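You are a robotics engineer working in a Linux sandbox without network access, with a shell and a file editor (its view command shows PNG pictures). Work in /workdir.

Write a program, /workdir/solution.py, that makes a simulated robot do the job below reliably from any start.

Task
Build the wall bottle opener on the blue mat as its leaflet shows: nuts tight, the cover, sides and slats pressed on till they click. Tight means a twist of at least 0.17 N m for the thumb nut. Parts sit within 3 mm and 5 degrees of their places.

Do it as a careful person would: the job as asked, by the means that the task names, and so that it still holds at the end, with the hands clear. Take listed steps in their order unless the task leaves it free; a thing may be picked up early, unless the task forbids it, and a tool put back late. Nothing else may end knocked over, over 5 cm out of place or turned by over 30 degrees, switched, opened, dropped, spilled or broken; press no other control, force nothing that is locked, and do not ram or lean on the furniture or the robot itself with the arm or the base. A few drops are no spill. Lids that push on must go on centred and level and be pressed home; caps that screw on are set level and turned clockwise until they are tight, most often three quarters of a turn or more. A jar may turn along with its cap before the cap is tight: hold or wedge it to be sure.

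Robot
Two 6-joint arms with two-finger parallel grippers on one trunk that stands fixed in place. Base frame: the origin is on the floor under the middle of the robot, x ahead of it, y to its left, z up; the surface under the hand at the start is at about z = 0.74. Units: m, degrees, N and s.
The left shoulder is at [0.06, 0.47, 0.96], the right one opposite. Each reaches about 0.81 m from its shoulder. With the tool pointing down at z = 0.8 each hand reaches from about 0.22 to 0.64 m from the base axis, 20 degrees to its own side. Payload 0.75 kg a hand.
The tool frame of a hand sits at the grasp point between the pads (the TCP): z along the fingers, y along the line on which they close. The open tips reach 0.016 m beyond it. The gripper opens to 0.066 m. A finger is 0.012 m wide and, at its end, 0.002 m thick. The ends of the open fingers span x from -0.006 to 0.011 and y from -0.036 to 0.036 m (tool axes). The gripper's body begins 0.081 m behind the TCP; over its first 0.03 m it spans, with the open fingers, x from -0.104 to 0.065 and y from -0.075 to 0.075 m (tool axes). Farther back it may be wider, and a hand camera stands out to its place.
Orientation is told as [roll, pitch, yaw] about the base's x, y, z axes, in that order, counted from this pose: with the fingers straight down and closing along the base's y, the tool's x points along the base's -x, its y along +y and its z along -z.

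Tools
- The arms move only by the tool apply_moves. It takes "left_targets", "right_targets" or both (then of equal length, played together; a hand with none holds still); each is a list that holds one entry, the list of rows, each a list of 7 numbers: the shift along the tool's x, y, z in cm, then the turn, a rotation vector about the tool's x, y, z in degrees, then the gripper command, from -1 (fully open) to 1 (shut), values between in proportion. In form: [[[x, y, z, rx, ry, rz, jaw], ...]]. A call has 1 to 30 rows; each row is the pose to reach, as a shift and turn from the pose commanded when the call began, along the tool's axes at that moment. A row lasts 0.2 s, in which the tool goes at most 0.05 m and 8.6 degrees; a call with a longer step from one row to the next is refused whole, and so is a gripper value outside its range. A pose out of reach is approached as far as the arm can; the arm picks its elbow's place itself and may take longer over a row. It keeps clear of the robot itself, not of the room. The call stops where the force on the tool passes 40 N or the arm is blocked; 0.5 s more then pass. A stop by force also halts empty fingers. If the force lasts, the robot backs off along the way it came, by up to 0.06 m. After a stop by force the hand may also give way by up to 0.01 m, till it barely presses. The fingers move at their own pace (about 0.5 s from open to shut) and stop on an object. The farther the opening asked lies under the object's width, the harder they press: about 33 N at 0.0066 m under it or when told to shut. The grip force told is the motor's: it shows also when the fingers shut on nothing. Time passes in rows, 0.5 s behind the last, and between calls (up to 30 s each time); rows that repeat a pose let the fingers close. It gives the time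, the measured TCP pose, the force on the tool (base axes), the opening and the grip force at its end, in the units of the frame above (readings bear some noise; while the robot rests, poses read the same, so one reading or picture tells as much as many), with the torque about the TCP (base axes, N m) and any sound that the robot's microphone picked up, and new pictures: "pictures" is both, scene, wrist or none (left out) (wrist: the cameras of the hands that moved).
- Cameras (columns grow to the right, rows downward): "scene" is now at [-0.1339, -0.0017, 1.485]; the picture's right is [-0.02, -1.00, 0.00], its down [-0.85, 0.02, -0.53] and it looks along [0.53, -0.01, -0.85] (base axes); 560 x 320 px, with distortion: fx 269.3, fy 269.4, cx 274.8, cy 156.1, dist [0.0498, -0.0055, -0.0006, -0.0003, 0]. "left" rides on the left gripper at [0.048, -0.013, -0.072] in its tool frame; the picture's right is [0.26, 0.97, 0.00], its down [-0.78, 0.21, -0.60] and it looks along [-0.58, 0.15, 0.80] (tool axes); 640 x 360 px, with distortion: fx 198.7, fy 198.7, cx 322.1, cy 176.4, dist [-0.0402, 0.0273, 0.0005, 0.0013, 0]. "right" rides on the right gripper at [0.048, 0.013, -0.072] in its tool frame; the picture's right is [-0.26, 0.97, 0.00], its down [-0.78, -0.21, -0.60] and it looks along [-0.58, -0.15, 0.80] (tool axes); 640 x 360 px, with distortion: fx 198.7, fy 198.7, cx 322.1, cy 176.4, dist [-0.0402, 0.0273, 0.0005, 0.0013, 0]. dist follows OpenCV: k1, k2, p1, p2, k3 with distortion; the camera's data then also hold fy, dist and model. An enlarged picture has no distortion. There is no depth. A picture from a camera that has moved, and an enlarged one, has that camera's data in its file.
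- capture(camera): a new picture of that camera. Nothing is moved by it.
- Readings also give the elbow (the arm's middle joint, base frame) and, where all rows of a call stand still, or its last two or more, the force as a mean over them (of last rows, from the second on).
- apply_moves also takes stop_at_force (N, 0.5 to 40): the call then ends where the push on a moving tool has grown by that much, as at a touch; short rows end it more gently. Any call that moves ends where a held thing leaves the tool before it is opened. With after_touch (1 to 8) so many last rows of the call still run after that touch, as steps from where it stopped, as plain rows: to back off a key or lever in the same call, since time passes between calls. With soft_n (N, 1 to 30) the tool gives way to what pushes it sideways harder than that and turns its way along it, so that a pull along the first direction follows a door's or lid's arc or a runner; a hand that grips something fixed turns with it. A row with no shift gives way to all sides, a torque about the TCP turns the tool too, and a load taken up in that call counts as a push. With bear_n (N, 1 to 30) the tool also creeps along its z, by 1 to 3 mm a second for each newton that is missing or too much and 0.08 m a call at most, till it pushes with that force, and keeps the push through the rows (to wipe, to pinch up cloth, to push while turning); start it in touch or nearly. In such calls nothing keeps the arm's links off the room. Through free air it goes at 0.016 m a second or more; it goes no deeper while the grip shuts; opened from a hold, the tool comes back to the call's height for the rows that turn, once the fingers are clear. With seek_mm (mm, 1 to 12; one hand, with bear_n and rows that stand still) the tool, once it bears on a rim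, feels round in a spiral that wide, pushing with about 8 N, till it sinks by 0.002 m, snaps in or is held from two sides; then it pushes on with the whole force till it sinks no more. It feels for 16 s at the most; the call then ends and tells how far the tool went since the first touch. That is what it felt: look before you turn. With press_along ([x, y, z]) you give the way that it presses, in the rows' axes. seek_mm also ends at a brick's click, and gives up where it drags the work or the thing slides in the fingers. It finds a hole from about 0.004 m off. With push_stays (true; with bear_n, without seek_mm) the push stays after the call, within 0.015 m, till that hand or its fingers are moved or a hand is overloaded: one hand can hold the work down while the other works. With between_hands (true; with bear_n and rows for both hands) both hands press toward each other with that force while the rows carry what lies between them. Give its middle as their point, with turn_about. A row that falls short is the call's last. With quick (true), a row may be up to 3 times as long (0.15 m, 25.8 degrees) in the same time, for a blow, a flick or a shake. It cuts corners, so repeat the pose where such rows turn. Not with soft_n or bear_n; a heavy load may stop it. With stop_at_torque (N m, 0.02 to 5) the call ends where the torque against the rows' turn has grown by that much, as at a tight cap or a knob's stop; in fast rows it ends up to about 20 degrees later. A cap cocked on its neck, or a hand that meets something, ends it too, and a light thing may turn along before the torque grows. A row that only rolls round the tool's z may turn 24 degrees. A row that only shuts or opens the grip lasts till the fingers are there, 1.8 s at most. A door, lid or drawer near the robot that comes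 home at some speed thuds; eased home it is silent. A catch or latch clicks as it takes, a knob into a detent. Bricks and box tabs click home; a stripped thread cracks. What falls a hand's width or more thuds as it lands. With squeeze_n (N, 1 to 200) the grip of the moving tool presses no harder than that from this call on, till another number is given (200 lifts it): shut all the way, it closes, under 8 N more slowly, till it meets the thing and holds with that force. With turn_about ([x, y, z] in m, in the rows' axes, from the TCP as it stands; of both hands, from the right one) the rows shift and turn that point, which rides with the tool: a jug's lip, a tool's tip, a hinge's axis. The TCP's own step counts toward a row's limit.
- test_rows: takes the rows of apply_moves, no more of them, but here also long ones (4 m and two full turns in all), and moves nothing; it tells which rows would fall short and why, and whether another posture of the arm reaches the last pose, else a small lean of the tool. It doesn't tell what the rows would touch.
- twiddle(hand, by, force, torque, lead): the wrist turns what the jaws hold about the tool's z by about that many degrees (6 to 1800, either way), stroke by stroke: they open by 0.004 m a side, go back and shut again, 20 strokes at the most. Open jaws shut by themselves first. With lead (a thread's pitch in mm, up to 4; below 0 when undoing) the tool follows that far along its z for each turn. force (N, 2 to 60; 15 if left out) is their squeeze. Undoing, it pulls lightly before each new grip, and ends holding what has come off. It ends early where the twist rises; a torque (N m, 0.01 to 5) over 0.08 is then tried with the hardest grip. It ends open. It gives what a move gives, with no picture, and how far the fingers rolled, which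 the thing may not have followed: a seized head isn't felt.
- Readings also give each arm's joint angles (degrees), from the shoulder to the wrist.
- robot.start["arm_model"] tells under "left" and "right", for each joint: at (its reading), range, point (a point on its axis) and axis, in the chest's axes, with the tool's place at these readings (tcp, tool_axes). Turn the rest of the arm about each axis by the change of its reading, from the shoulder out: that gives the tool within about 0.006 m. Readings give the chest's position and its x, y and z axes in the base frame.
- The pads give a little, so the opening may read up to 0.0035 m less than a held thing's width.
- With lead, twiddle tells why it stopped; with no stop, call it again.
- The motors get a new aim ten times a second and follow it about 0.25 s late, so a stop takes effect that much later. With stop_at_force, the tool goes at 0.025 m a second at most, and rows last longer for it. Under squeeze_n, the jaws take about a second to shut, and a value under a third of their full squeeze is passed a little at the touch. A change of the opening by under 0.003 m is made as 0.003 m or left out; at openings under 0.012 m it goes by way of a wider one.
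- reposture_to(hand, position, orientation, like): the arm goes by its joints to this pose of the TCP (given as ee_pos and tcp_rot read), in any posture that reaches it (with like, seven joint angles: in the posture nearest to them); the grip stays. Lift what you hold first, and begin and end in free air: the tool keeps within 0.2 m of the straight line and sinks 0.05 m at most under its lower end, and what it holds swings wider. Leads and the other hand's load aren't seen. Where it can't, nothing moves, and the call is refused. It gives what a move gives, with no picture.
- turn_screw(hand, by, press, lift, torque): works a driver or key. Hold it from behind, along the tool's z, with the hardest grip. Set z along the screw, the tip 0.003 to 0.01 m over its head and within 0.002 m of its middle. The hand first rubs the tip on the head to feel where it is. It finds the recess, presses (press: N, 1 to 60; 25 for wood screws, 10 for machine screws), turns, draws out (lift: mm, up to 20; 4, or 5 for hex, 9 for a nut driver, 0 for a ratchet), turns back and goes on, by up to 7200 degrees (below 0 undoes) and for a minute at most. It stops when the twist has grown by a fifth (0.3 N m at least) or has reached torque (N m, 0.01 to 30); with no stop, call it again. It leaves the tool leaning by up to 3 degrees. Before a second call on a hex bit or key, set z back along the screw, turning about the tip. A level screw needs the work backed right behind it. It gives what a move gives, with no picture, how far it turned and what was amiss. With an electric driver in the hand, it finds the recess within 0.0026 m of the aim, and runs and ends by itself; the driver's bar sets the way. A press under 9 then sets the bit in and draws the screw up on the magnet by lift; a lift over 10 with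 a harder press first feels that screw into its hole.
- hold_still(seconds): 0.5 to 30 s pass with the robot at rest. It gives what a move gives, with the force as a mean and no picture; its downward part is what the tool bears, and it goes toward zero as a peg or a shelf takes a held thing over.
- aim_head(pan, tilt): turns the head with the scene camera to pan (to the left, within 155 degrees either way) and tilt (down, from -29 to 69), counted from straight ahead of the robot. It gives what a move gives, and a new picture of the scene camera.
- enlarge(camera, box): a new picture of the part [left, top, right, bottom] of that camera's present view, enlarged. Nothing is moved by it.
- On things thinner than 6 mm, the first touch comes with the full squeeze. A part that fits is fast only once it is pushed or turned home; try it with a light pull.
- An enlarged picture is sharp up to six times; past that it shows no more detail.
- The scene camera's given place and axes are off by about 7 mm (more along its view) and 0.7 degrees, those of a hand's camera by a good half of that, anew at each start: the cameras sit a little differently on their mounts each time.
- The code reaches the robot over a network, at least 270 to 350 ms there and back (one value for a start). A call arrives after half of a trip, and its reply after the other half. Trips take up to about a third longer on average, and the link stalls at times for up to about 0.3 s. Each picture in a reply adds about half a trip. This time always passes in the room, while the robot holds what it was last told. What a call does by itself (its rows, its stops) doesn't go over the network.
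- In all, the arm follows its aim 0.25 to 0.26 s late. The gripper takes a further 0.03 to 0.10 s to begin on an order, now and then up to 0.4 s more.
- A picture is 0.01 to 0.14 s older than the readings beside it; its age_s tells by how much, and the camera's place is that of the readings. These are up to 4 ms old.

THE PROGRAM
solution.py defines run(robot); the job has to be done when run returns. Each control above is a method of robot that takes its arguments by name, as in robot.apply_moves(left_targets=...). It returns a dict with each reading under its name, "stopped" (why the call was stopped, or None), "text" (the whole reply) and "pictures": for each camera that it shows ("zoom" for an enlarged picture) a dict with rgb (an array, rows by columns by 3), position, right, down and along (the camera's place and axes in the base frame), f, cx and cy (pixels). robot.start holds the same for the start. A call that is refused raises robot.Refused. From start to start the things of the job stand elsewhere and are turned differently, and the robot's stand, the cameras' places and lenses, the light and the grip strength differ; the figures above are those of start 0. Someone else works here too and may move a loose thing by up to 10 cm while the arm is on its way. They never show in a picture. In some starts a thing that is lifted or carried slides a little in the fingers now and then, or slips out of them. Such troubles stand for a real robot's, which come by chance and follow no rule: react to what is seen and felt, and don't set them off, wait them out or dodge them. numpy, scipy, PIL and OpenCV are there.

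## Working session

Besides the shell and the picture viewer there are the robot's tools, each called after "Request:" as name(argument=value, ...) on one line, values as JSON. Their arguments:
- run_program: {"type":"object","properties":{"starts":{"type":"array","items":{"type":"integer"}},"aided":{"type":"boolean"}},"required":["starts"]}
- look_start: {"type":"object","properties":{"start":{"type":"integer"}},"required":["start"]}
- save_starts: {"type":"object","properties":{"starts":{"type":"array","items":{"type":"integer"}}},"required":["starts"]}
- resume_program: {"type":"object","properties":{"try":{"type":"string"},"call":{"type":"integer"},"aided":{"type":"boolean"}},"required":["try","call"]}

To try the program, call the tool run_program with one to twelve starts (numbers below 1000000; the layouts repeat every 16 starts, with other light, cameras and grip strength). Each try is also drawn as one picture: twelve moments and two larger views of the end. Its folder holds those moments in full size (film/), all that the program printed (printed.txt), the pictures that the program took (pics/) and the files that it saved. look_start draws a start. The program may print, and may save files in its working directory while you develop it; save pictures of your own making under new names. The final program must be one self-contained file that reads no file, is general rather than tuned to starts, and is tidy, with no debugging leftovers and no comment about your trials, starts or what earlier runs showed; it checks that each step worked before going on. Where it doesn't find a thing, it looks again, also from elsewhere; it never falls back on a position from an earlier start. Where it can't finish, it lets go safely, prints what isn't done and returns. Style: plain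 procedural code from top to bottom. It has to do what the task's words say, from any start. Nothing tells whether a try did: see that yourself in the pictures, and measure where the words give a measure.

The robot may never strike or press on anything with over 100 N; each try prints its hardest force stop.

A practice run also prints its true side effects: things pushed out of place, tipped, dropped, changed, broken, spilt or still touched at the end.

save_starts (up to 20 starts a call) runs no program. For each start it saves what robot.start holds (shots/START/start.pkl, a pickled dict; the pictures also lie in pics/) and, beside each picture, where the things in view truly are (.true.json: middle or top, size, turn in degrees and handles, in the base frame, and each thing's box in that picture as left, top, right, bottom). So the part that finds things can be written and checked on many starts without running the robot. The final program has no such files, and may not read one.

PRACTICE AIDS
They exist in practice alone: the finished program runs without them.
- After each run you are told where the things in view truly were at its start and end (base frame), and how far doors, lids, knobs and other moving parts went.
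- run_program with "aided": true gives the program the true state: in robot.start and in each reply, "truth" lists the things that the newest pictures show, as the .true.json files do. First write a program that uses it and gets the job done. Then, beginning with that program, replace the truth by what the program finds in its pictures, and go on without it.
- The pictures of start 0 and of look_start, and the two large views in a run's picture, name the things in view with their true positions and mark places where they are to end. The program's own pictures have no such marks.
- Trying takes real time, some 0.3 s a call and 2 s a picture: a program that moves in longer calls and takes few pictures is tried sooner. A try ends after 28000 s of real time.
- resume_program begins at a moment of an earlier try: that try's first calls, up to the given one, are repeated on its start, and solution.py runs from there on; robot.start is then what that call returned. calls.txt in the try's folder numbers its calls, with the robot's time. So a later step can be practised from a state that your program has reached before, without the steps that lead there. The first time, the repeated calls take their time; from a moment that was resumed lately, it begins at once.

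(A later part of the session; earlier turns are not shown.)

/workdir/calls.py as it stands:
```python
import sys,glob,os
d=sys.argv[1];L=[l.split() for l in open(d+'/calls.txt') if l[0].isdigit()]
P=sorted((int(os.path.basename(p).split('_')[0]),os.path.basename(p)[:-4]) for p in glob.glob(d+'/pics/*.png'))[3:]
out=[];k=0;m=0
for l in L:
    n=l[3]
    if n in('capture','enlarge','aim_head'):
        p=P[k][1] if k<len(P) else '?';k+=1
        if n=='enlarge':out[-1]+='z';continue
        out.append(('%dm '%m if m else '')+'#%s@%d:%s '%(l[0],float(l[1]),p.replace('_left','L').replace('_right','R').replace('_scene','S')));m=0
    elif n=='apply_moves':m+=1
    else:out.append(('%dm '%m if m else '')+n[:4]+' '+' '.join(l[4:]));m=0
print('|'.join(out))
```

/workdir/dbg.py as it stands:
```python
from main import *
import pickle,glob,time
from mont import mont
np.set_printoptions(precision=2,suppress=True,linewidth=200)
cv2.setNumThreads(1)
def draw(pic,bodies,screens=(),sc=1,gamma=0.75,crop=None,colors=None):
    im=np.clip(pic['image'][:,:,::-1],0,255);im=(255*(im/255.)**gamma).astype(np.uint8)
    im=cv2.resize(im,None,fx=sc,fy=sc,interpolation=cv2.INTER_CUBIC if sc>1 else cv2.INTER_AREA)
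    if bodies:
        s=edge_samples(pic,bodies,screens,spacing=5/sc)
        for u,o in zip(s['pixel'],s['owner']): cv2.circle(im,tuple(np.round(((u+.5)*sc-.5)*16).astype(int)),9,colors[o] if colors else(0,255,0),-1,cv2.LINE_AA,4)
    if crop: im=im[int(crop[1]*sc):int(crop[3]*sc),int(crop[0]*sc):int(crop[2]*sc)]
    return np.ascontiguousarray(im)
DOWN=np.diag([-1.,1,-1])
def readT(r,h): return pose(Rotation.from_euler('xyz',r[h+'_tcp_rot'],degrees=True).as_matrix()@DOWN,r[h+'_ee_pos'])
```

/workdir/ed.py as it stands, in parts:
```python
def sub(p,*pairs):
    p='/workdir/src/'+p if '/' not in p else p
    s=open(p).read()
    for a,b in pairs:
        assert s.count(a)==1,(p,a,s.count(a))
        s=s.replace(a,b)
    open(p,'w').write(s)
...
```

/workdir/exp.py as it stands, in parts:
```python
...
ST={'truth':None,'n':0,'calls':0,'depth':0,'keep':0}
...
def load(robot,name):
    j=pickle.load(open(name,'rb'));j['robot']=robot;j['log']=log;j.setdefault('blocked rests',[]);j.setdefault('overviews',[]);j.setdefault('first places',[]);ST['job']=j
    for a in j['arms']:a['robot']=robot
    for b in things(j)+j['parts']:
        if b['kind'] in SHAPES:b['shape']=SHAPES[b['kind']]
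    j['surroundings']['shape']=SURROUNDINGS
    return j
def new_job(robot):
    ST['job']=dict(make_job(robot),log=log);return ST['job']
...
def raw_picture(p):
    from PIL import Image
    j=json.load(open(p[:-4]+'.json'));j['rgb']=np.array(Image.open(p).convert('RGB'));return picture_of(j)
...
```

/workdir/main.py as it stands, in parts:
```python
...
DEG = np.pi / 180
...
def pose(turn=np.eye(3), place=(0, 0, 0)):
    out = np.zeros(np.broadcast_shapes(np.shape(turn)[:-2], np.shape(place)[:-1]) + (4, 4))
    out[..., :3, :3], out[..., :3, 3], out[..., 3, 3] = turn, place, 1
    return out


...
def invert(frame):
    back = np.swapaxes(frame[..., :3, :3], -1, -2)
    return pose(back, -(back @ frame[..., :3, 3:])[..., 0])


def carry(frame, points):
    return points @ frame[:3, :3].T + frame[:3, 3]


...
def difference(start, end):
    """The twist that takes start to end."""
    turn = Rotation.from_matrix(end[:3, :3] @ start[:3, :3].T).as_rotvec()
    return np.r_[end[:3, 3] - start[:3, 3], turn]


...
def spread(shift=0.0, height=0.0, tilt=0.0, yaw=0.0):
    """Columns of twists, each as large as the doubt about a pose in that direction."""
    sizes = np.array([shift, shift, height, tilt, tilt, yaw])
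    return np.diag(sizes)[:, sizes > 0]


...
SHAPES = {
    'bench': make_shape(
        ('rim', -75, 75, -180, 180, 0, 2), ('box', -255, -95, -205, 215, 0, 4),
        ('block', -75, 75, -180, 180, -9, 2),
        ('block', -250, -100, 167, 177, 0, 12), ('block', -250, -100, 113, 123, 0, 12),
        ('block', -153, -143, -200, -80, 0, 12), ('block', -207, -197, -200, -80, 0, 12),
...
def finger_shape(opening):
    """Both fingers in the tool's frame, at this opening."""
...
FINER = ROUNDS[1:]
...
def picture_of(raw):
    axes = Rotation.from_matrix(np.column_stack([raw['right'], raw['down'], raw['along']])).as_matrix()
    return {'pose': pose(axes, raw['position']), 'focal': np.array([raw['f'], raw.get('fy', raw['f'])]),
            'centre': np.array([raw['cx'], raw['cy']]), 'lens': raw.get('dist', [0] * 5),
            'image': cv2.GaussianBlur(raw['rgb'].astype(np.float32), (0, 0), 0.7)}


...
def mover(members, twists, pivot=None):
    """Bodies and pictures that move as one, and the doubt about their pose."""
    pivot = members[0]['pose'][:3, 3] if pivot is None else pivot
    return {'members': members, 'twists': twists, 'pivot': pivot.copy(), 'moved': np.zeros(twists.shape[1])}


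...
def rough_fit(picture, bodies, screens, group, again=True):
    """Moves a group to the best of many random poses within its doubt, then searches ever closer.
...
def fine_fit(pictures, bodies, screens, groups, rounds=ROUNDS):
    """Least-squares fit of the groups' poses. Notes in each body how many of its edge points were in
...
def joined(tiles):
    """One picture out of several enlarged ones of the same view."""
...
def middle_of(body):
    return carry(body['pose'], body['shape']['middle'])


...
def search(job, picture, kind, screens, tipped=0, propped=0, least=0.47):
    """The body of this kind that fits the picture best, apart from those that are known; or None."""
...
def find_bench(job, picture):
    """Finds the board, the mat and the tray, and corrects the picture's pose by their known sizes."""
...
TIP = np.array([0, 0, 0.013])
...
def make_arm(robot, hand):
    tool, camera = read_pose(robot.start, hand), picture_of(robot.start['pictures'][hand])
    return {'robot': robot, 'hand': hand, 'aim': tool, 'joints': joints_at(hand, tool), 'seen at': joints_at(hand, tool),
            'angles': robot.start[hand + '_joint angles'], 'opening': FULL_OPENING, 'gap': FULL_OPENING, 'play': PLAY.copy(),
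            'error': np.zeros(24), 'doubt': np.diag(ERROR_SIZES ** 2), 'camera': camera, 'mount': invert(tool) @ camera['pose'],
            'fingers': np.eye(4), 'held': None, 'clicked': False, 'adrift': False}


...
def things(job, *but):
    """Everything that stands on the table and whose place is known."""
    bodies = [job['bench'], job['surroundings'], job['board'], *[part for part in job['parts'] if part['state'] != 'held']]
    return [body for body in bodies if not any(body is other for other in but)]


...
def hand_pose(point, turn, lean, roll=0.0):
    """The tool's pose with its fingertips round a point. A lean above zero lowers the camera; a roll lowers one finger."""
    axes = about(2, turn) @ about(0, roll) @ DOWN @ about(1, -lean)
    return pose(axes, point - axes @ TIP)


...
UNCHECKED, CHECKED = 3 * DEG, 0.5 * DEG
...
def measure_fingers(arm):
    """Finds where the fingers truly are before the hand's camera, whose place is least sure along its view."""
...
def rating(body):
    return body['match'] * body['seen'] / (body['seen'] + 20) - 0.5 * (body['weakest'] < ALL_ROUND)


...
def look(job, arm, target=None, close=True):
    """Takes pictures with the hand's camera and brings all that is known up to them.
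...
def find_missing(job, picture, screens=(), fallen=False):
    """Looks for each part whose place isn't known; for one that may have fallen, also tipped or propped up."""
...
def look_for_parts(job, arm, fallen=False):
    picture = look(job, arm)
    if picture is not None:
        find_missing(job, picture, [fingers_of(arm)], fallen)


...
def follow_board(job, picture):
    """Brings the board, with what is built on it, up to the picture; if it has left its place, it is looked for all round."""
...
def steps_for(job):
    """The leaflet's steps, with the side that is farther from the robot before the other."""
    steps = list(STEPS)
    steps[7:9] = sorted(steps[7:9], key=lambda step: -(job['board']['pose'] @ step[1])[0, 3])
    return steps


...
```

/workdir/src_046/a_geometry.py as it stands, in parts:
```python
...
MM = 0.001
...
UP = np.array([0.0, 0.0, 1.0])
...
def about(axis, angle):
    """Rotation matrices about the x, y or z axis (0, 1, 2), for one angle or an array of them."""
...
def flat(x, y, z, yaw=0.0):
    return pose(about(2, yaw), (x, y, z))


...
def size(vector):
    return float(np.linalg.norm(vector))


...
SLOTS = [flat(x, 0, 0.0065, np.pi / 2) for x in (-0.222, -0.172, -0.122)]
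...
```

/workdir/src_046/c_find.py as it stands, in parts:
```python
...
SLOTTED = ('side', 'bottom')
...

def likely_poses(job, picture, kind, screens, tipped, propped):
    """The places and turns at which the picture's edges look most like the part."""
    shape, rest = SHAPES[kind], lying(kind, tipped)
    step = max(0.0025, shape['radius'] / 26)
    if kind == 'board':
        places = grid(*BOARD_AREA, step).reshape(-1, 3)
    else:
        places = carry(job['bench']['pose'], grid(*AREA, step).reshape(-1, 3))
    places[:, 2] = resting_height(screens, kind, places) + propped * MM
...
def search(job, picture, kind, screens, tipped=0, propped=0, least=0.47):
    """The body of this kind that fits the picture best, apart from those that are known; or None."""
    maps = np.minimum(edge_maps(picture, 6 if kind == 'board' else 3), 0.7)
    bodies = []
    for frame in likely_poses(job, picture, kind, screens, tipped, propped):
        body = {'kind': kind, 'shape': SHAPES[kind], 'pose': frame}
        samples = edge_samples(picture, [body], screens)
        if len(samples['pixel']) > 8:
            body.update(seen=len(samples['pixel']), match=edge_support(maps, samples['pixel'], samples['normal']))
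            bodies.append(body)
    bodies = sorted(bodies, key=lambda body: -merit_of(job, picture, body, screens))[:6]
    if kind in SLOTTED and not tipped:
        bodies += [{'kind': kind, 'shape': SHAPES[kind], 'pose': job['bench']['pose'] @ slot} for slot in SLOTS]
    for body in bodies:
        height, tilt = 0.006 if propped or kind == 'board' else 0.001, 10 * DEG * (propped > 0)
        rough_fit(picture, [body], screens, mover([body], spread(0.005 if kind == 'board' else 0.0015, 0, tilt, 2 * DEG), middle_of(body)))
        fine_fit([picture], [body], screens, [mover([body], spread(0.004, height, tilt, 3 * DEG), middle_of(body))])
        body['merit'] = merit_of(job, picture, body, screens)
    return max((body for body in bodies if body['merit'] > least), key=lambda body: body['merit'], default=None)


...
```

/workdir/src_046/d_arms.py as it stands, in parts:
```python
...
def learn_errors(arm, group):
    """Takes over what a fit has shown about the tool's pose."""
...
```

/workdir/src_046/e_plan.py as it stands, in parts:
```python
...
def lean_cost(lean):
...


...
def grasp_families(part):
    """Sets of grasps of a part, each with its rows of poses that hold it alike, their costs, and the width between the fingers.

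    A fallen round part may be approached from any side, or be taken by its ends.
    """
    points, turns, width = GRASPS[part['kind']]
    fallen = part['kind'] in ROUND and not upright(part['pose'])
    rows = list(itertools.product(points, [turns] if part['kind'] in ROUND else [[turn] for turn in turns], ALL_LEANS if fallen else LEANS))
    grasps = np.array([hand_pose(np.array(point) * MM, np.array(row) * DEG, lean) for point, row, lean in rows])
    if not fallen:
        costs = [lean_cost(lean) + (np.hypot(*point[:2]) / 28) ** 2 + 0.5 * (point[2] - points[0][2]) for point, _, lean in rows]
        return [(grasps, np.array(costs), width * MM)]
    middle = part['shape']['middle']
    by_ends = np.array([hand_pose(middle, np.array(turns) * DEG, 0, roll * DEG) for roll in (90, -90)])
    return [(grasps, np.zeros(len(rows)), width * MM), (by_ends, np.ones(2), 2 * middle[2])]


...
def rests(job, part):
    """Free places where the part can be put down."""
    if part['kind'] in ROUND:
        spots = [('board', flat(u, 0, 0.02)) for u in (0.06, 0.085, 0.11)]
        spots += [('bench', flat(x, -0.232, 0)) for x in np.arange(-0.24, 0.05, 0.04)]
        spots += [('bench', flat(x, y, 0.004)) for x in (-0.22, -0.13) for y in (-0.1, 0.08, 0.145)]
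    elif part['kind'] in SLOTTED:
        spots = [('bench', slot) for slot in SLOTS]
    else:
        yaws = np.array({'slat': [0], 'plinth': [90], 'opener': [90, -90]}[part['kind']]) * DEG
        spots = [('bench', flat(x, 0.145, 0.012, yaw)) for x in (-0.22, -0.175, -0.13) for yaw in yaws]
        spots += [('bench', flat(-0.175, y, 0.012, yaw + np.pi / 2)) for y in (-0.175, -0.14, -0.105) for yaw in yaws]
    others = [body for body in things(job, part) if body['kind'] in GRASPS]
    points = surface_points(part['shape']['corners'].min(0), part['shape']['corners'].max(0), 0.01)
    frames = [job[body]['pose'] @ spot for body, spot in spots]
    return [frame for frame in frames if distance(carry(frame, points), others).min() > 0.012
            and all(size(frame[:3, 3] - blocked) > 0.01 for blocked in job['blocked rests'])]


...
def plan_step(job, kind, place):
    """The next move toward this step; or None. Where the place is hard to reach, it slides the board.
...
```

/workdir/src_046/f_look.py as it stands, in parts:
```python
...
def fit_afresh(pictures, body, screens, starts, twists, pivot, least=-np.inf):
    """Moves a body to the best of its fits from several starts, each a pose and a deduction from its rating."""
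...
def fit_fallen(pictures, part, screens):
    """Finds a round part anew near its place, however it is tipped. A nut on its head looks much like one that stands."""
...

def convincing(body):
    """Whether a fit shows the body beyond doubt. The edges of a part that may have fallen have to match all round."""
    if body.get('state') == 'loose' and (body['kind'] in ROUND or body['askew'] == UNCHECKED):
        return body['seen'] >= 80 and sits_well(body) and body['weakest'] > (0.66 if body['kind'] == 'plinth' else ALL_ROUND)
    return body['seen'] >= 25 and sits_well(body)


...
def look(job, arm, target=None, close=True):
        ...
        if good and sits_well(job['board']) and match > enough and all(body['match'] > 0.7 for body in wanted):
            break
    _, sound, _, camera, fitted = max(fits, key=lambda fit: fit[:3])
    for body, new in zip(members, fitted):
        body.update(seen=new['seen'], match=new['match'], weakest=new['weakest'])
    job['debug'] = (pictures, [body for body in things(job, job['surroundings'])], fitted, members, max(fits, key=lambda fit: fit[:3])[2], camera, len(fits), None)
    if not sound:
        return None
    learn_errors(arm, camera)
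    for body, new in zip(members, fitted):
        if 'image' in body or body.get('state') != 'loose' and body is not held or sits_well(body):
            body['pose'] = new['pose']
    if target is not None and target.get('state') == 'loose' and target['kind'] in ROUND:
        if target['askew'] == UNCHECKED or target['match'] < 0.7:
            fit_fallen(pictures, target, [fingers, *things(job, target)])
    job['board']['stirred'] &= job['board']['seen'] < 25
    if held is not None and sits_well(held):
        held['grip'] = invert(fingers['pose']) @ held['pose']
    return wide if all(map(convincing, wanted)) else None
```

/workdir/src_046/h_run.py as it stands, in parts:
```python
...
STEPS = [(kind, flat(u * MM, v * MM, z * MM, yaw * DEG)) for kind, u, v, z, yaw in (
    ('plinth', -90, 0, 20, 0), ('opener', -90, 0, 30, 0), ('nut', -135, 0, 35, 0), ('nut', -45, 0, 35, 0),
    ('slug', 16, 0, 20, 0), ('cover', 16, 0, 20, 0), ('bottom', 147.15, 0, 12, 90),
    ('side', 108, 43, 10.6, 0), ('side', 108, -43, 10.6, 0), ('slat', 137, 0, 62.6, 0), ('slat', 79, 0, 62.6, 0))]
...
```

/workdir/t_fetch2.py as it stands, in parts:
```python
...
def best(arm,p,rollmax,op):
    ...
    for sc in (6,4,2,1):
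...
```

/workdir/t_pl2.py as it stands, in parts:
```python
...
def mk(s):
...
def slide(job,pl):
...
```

View /tmp/m.jpg

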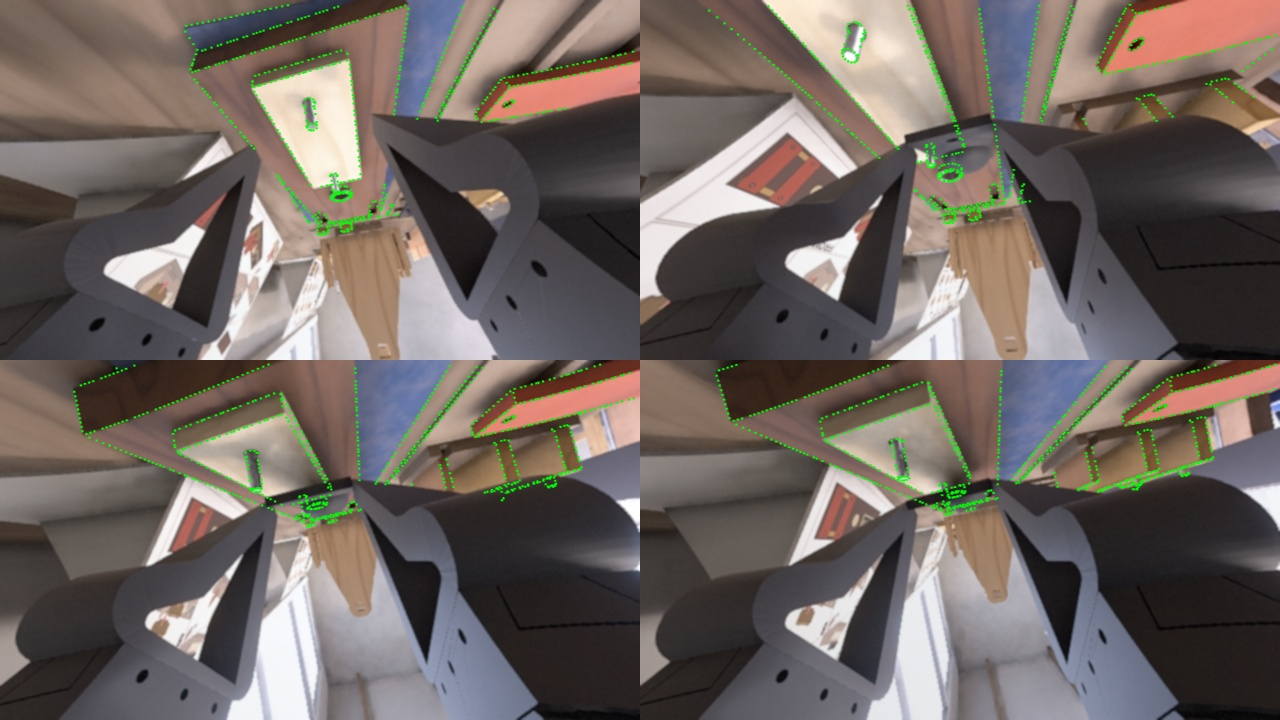

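```bash
cd /workdir; export PYTHONPATH=.:$PYTHONPATH OMP_NUM_THREADS=1; cat > t_154b.py <<'E'
from exp import *
import main
P='runs/046_start154/pics/'
st=pickle.load(open('shots/10/start.pkl','rb'))
class R:start=st
arm=make_arm(R,'right');mount=arm['mount']
def pics(n):
    o=[raw_picture(P+'%03d_right.png'%n),raw_picture(P+'%03d_zoom.png'%(n+1))];T=o[0]['pose']@invert(mount)
    return o,T
o,T=pics(32);best=None
for d in np.arange(-.016,.013,.004):
    f=dict(kind='fingers',shape=finger_shape(.034),pose=T@pose(place=mount[:3,2]*d));g=mover([f],spread(.005,.005,.004,.004),o[0]['pose'][:3,3]);rough_fit(o[0],[f],[],g);fine_fit(o[:1],[f],[],[g]);m=fine_fit(o,[f],[],[g])[0]
    if best is None or m>best[0]:best=(m,invert(T)@f['pose'])
F=best[1];print(best[0],F[:3,3]*1e3)
ims=[]
for n in(138,143,192,196,212,219):
    o,T=pics(n);G=T@F;f=dict(kind='fingers',shape=finger_shape(.042),pose=G);res=[]
    for lean in range(-25,50,5):
        gr=hand_pose(np.array([-.048,0,.002]),0,lean*DEG);b=dict(kind='opener',shape=SHAPES['opener'],pose=G@invert(gr))
        tw=np.kron(np.eye(2),G[:3,:3])*np.array([.002,.0006,.002,.7*DEG,3*DEG,.7*DEG]);g=mover([b],tw,carry(G,TIP));rough_fit(o[0],[b],[f],g);fine_fit(o[:1],[b],[f],[g]);fine_fit(o,[b],[f],[g],FINER)
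        gr=invert(b['pose'])@G;res.append((rating(b),lean,-np.arcsin(gr[2,0])/DEG,b,carry(gr,TIP)*1e3))
    print(n,'hand lean %.0f'%(-np.arcsin(G[2,0])/DEG),' '.join('%d>%.0f:%.2f/%.2f'%(r[1],r[2],r[3]['match'],r[3]['weakest']) for r in res));r=max(res,key=lambda r:r[0]);print('  best',r[2],r[4],r[3]['seen'])
    ims.append(draw(o[1],[r[3]],[f]))
cv2.imwrite('/tmp/m.jpg',np.vstack([np.hstack(ims[i:i+2]) for i in(0,2,4)]))
E
time python3 t_154b.py
```

```text
0.8647758233493471 [ 5.8 -3.4  5.6]
138 hand lean 27 -25>-26:0.39/0.29 -20>-19:0.39/0.30 -15>-18:0.48/0.32 -10>-14:0.44/0.34 -5>-9:0.38/0.34 0>-4:0.37/0.34 5>17:0.45/0.38 10>17:0.45/0.38 15>20:0.46/0.38 20>27:0.48/0.36 25>28:0.48/0.36 30>28:0.49/0.39 35>32:0.52/0.40 40>37:0.59/0.47 45>45:0.66/0.45
  best 45.391657383447495 [-48.2  -0.2   6. ] 208
143 hand lean 51 -25>-25:0.37/0.27 -20>-19:0.47/0.25 -15>-20:0.44/0.28 -10>-13:0.33/0.22 -5>-7:0.33/0.22 0>0:0.45/0.22 5>3:0.34/0.21 10>7:0.38/0.20 15>14:0.39/0.31 20>24:0.38/0.29 25>29:0.42/0.31 30>36:0.45/0.31 35>38:0.44/0.34 40>42:0.51/0.41 45>51:0.65/0.51
  best 50.51395793900032 [-49.   -0.    5.6] 200
192 hand lean 54 -25>-25:0.36/0.29 -20>-19:0.43/0.24 -15>-17:0.45/0.27 -10>-16:0.45/0.28 -5>-5:0.34/0.26 0>-2:0.33/0.25 5>7:0.37/0.24 10>11:0.35/0.24 15>15:0.38/0.28 20>22:0.36/0.28 25>32:0.39/0.27 30>35:0.41/0.27 35>38:0.44/0.31 40>45:0.54/0.35 45>46:0.51/0.40
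  best 46.151476201653 [-48.9  -0.    3.5] 213
196 hand lean 58 -25>-25:0.37/0.25 -20>-22:0.47/0.28 -15>-16:0.39/0.27 -10>-12:0.38/0.25 -5>-8:0.36/0.26 0>1:0.38/0.32 5>8:0.37/0.31 10>15:0.49/0.31 15>16:0.50/0.32 20>17:0.49/0.30 25>23:0.36/0.28 30>34:0.44/0.33 35>40:0.44/0.34 40>44:0.50/0.31 45>49:0.57/0.38
  best 48.98525939430183 [-47.9  -0.3   3.3] 207
212 hand lean 63 -25>-27:0.42/0.39 -20>-20:0.49/0.38 -15>-16:0.45/0.35 -10>-16:0.45/0.35 -5>-5:0.41/0.36 0>1:0.42/0.34 5>9:0.40/0.37 10>11:0.45/0.38 15>16:0.49/0.39 20>23:0.40/0.33 25>26:0.40/0.31 30>30:0.41/0.32 35>41:0.49/0.37 40>45:0.56/0.35 45>47:0.52/0.36
  best -20.003306822623877 [-51.6  -0.    7.5] 288
219 hand lean 64 -25>-20:0.43/0.29 -20>-15:0.32/0.27 -15>-14:0.31/0.28 -10>-9:0.34/0.30 -5>-8:0.33/0.29 0>1:0.32/0.29 5>7:0.32/0.23 10>13:0.33/0.23 15>18:0.24/0.20 20>21:0.27/0.22 25>34:0.38/0.25 30>36:0.42/0.25 35>42:0.52/0.34 40>43:0.53/0.34 45>47:0.56/0.35
  best 47.06444888834084 [-48.9   0.1   2.5] 213
real	0m2.299s
user	0m2.038s
sys	0m0.108s
```

View /tmp/m.jpg

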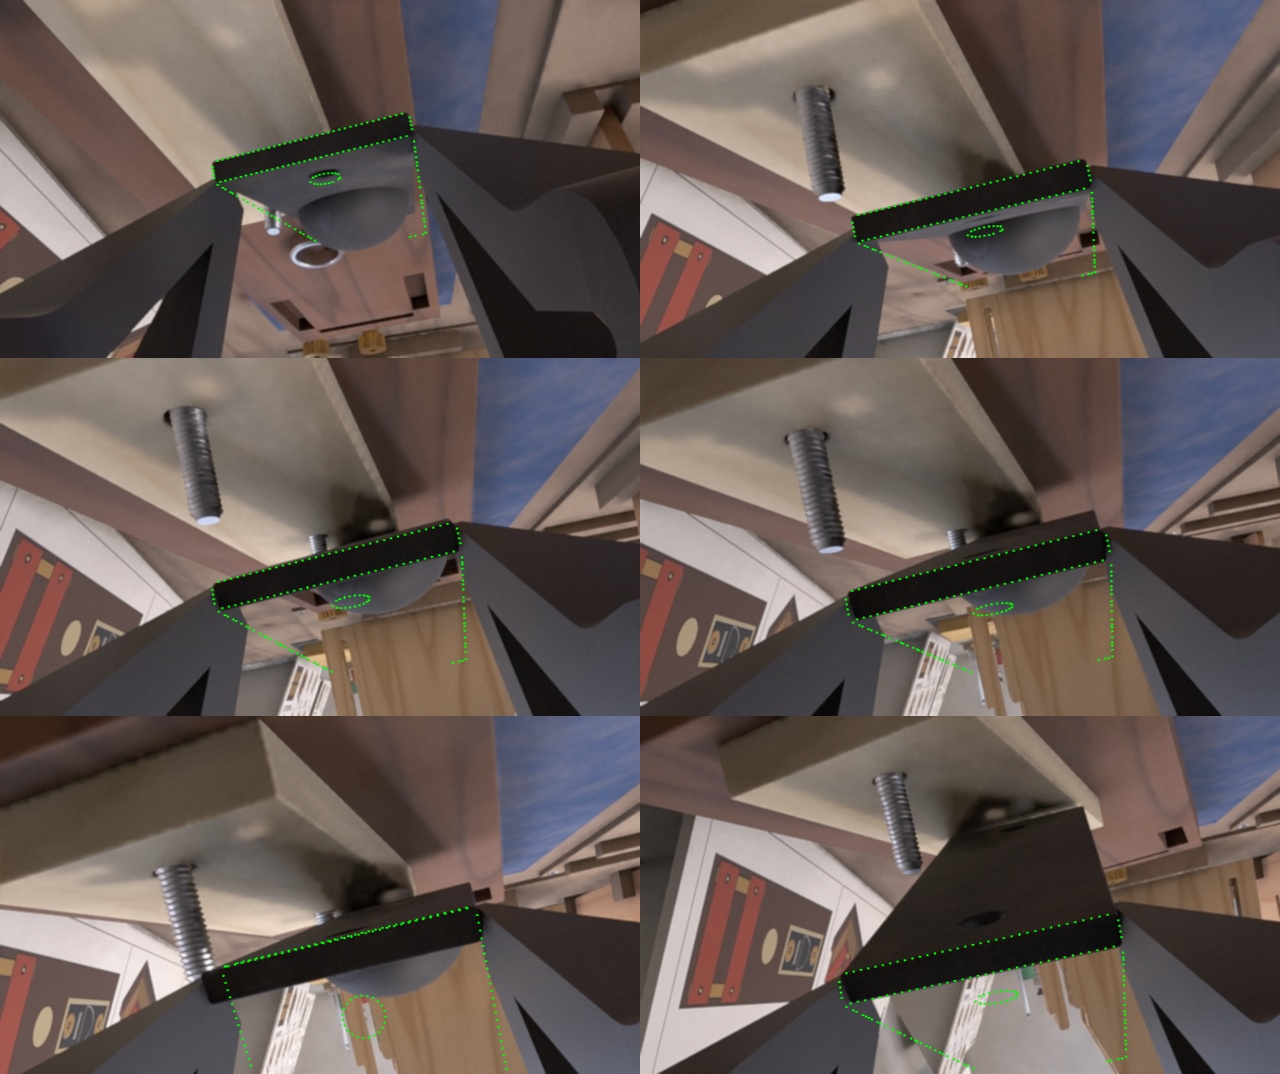

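```bash
cd /workdir; export PYTHONPATH=.:$PYTHONPATH OMP_NUM_THREADS=1; cat ed.py; cat > p1.py <<'E'
from ed import *
sub('src/e_plan.py',
("""        costs = [lean_cost(lean) + (np.hypot(*point[:2]) / 28) ** 2 + 0.5 * (point[2] - points[0][2]) for point, _, lean in rows]""",
"""        lever = 19 if part['kind'] == 'opener' else 28
        costs = [lean_cost(lean) + (np.hypot(*point[:2]) / lever) ** 2 + 0.5 * (point[2] - points[0][2]) for point, _, lean in rows]"""),
("""        spots = [('bench', flat(x, 0.145, 0.012, yaw)) for x in (-0.22, -0.175, -0.13) for yaw in yaws]
""","""        spots = [('bench', flat(x, y, 0.012, yaw)) for x in (-0.22, -0.175, -0.13) for y in (0.145, 0.125) for yaw in yaws]
        spots += [('board', flat(0.098, 0, 0.02, yaw + np.pi / 2)) for yaw in yaws if part['kind'] == 'opener']
"""))
E
python3 p1.py; python3 build.py; cat > t_pl3.py <<'E'
from t_pl2 import *
np.set_printoptions(precision=0,suppress=True)
for s in map(int,sys.argv[1:]):
    job=mk(s);t=time.time();o=''
    for k,place in STEPS[:2]:
        for i in range(5):
            pl=plan_step(job,k,place)
            if pl is None:o+='---';break
            if pl['move']=='slide':o+=slide(job,pl);continue
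            p=pl['part'];p['pose']=pl['goal'];o+=' %s%s%.1f%s'%(pl['move'][0].upper(),pl['arm']['hand'][0],pl['cost'],carry(pl['grasp'],TIP)[[0,2]]*1e3)
            if pl['move']=='rest':o+='@%s'%((invert(job['bench']['pose'])@pl['goal'])[:3,3]*1e3);continue
            p.update(state='set',place=place);break
        o+=' |'
    print(s,o,'%.0fs'%(time.time()-t),flush=True)
E
(python3 t_pl3.py 10 0 1 2 3 4 5 6 & python3 t_pl3.py 12 7 8 9 11 13 14 15; wait)
```

```text
def sub(p,*pairs):
    p='/workdir/src/'+p if '/' not in p else p
    s=open(p).read()
    for a,b in pairs:
        assert s.count(a)==1,(p,a,s.count(a))
        s=s.replace(a,b)
    open(p,'w').write(s)
def fn(p,name,new):
    import re
    p='/workdir/src/'+p;s=open(p).read()
    m=re.search(r'(?ms)^def %s\(.*?(?=^\S|\Z)'%name,s[:]) if 0 else None
    a=s.index('def %s('%name);m=re.search(r'\n\n\n(?=\S)|\n*\Z',s[a:]);b=a+m.start()
    s=s[:a]+new.strip('\n')+s[b:] if new else s[:a]+s[a+m.end():]
    open(p,'w').write(s)
10  Fr8.5[54.  7.] | Rl11.8[8. 2.]@[-220.  125.   12.] Fr8.7[-32.   5.] | 28s
0  Fl0.9[-0.  4.] | Fl1.1[0. 2.] | 1s
12 [rS1>9,-53,1] Fr6.0[45.  4.] | Rl10.1[32.  2.]@[-130.  125.   12.] Fr5.8[24.  2.] | 29s
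1  Fl0.6[-0.  4.] | Fl1.6[-16.   2.] | 1s
7  Fl1.3[-0.  4.] | Fl1.5[0. 2.] | 1s
8  Fl0.7[-0.  4.] | Fl1.6[-16.   2.] | 1s
2  Fl3.1[-0.  4.] | Fl3.9[8. 2.] | 1s
9  Fl1.3[-0.  4.] | Fl1.6[-8.  2.] | 1s
3  Fl0.9[-0.  4.] | Fl1.8[-16.   2.] | 1s
11  Fl1.0[-0.  4.] | Fl1.1[-8.  2.] | 1s
13  Fl0.9[-0.  4.] | Fl1.3[-8.  2.] | 1s
14  Fl0.9[-0.  4.] | Fl1.2[-8.  2.] | 1s
15  Fl1.7[9. 4.] | Fl1.8[-8.  2.] | 1s
4 [lS1>-28,-3,2] Fl2.3[-9.  4.] | Fl2.6[0. 2.] | 11s
5  Fl0.9[-0.  4.] | Fl1.1[-0.  2.] | 1s
6  Fl0.9[-0.  4.] | Fl1.1[0. 2.] | 1s
```

```bash
cd /workdir; export PYTHONPATH=.:$PYTHONPATH OMP_NUM_THREADS=1; python3 calls.py runs/046_start159 | cut -c1-330; cat > replay.py <<'E'
"""offline replay of saved pictures through the real code"""
import exp,glob
from exp import *
import main
from PIL import Image
ST['f']=sys.stdout
def raw(p):
    j=json.load(open(p[:-4]+'.json'));j['rgb']=np.array(Image.open(p).convert('RGB'));return j
class Fake:
    def __init__(s,folder):
        s.P=sorted(glob.glob('/workdir/'+folder+'/pics/*.png'));s.k=0
        st=pickle.load(open('/workdir/shots/0/start.pkl','rb'));s.start=st
    def at(s,n):s.k=[i for i,p in enumerate(s.P) if int(os.path.basename(p).split('_')[0])==n][0]
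    def next(s):s.k+=1;return raw(s.P[s.k-1])
    def capture(s,camera):assert camera in s.P[s.k],(camera,s.P[s.k]);return {'pictures':{camera:s.next()}}
    def enlarge(s,camera,box):assert 'zoom' in s.P[s.k];return {'pictures':{'zoom':s.next()}}
    def tiles(s,n):
        s.at(n);s.k+=1;o=[]
        while s.k<len(s.P) and 'zoom' in s.P[s.k]:o.append(picture_of(s.next()))
        return joined(o)
def ready(folder):
    r=Fake(folder);job=new_job(r);os.chdir('/tmp')
    def so(arm,o,**k):arm['gap']=arm['opening']=o
    main.set_opening=so
    p=r.tiles(4);given=p['pose'];find_bench(job,p);job['scene fix']=p['pose']@invert(given);job['board'].update(stirred=False);main.find_missing(job,p)
    for arm in job['arms']:
        main.measure_fingers(arm)
        for _ in range(3):main.look_for_parts(job,arm)
    job['overviews'],job['first places']=[p],[(b['kind'],middle_of(b)) for b in job['parts']]
    return job,r
def built(job,done):
    for k,pl in steps_for(job)[:done]:
        b=[b for b in job['parts'] if b['kind']==k and b['state']=='loose'][0];b.update(state='set',lift=0,place=pl,pose=job['board']['pose']@pl)
def scene(job,r,n):
    p=r.tiles(n);p['pose']=job['scene fix']@p['pose'];job['overviews'][1:]=[p];return p
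E
cat > t_159.py <<'E'
from replay import *
job,r=ready('runs/046_start159');built(job,6);p=scene(job,r,556);follow_board(job,p);arm=job['arms'][1];arm['gap']=.022
b=[b for b in job['parts'] if b['kind']=='bottom'][0];p0=b['pose'];ims=[]
for n,ask in((553,.1*DEG),(563,UNCHECKED),(563,UNCHECKED)):
    b.update(pose=p0,askew=ask);r.at(n);o=main.look(job,arm,b);print(difference(p0,b['pose'])*U,b['match'],b['weakest']);ims.append(cv2.imread('L%03d.jpg'%ST['n']))
cv2.imwrite('/tmp/m.jpg',np.vstack(ims))
job['parts']=[x for x in job['parts'] if x is not b]
for n in(556,567,594):
    p=scene(job,r,n);f=search(job,p,'bottom',things(job));print(n,f and (f['merit'],difference(p0,f['pose'])*U))
E
time python3 t_159.py
```

```text
repo |repo |#3@5:003S |#4@5:004S zzzz|2m #11@28:012L z|1m #14@31:015L z|1m #17@33:019L |1m #19@37:022L |1m #21@42:025L |4m #26@55:032R z|1m #29@58:035R z|1m #32@61:039R |1m #34@66:042R |1m #36@71:044R |2m #39@81:049L z|5m #46@95:059L z|2m #50@100:064L z|5m #57@109:072L z|3m #62@115:078L z|1m #65@121:082L z|5m #72@132:090L z|2m #
#0 L1 ok x1 m0.81 brd 0.82/159 cam 6.0/2.4 
#0 L2 ok x1 m0.83 brd 0.84/301 cam 1.9/0.7 
#0 L3 ok x1 m0.78 brd 0.82/251 cam 1.8/0.3 
#0 L4 ok x5 m0.78 brd 0.83/219 cam 3.7/2.5 
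#0 L5 ok x1 m0.78 brd 0.84/324 cam 3.9/0.3 
#0 L6 ok x1 m0.76 brd 0.81/236 cam 1.3/0.4 
#0 L7 BAD x5 m0.74 brd 0.85/275 cam 0.2/0.2 bottom 0.43/207 w0.15 
[0. 0. 0. 0. 0. 0.] 0.4253817234644399 0.1483693497678092
#0 L8 BAD x5 m0.74 brd 0.86/273 cam 0.3/0.1 bottom 0.48/227 w0.32 
[0. 0. 0. 0. 0. 0.] 0.47714630652606654 0.31502296731178303
#0 L9 BAD x5 m0.76 brd 0.86/271 cam 0.7/0.1 bottom 0.65/111 w0.08 
[  5.2  24.1 -36.6  -0.5  -4.2  -0.1] 0.6471519586007234 0.08433124385082647
556 (np.float64(0.503779151229984), array([-1.1, -0.2, -0. ,  0. ,  0. ,  1.5]))
567 (np.float64(0.5004843486208352), array([-1.1, -0.2, -0. ,  0. ,  0. ,  1.5]))
594 None
real	0m21.733s
user	0m21.419s
sys	0m0.183s
```

View /tmp/m.jpg

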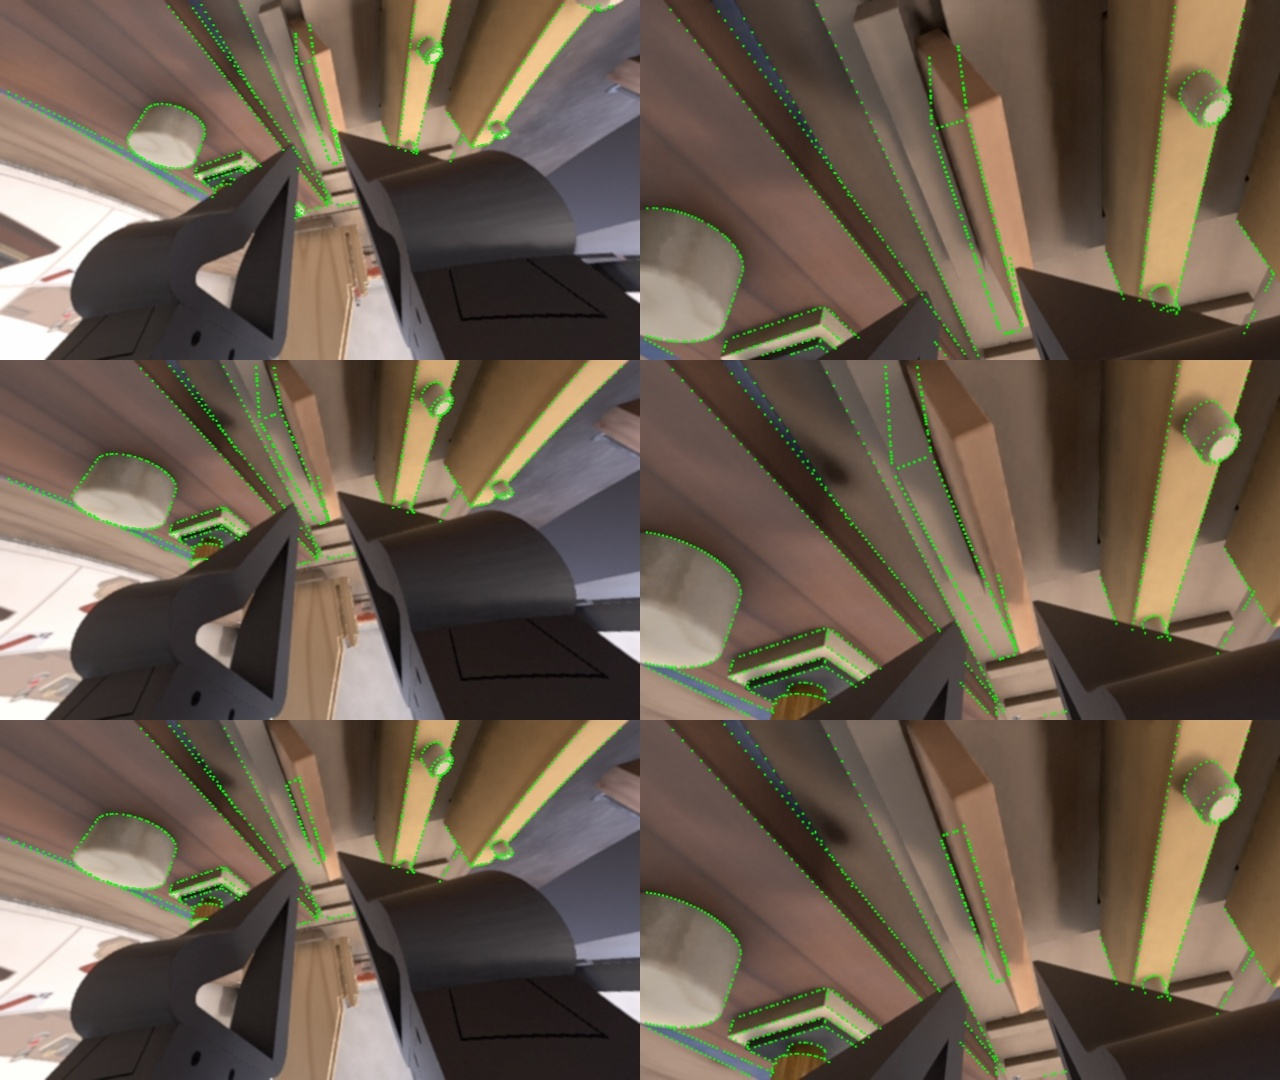

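```bash
cd /workdir; export PYTHONPATH=.:$PYTHONPATH OMP_NUM_THREADS=1; cat > p2.py <<'E'
from ed import *
sub('src/c_find.py',
("""def likely_poses(""","""def racked_poses(job, kind):
    \"\"\"The poses that a panel can have in the rack's slots. The bottom is thin enough to stay leaning there.\"\"\"
    leans = (0, -10, 10) if kind == 'bottom' else (0,)
    return [job['bench']['pose'] @ slot @ pose(about(0, lean * DEG), UP * abs(lean) * 0.07 * MM) for slot in SLOTS for lean in leans]


def likely_poses("""),
("""'pose': job['bench']['pose'] @ slot} for slot in SLOTS]""","""'pose': frame} for frame in racked_poses(job, kind)]"""))
sub('src/f_look.py',
("""def convincing(body):""","""def fit_racked(job, pictures, part, expected, screens):
    \"\"\"Finds a panel anew that is expected in a slot of the rack, however it leans or has slid there.\"\"\"
    frames = [frame for frame in racked_poses(job, part['kind']) if size(frame[:3, 3] - expected[:3, 3]) < 0.02]
    for frame, slide in itertools.product(frames, (0, -0.006, 0.006)):
        start = frame @ flat(slide, 0, 0)
        fit_afresh(pictures, part, screens, [(start, 0.01)], spread(0.002, 0.001, 2 * DEG, DEG), start[:3, 3], rating(part))


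def convincing(body):"""),
("""    learn_errors(arm, camera)
    for body, new in zip(members, fitted):""","""    learn_errors(arm, camera)
    expected = target and target['pose']
    for body, new in zip(members, fitted):"""),
("""            fit_fallen(pictures, target, [fingers, *things(job, target)])
""","""            fit_fallen(pictures, target, [fingers, *things(job, target)])
    if target is not None and target.get('state') == 'loose' and target['kind'] in SLOTTED and rating(target) < 0.6:
        fit_racked(job, pictures, target, expected, [fingers, *things(job, target)])
"""))
E
python3 p2.py; python3 build.py; time python3 t_159.py
```

```text
#0 L1 ok x1 m0.81 brd 0.82/159 cam 6.0/2.4 
#0 L2 ok x1 m0.83 brd 0.84/301 cam 1.9/0.7 
#0 L3 ok x1 m0.78 brd 0.82/251 cam 1.8/0.3 
#0 L4 ok x5 m0.78 brd 0.83/219 cam 3.6/2.5 
#0 L5 ok x1 m0.78 brd 0.84/324 cam 3.8/0.3 
#0 L6 ok x1 m0.76 brd 0.81/236 cam 1.3/0.4 
#0 L7 ok x5 m0.74 brd 0.85/275 cam 0.2/0.2 bottom 0.88/197 w0.76 
[  1.6   0.5   0.6   0.6 -13.8  -0. ] 0.8806728768363207 0.7567201914804105
#0 L8 ok x5 m0.74 brd 0.87/273 cam 0.3/0.1 bottom 0.76/224 w0.72 
[  1.9  -0.3   1.2   0.3 -14.2   0.1] 0.7585228630159155 0.7227271927954244
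#0 L9 ok x5 m0.76 brd 0.86/271 cam 0.8/0.1 bottom 0.76/223 w0.72 
[  1.8  -0.8   1.2   0.4 -14.1   0.2] 0.7585212980452806 0.7214735088759605
556 (np.float64(0.5914511701738352), array([ -1.9,  -0.2,   0.6,  -0. , -10. ,  -0.2]))
567 (np.float64(0.585565298658283), array([ -1.9,  -0.2,   0.6,  -0.1, -10. ,  -0.3]))
594 (np.float64(0.5756362473766862), array([ -1.9,  -0.2,   0.6,  -0. , -10. ,  -0.1]))
real	0m22.056s
user	0m21.832s
sys	0m0.166s
```

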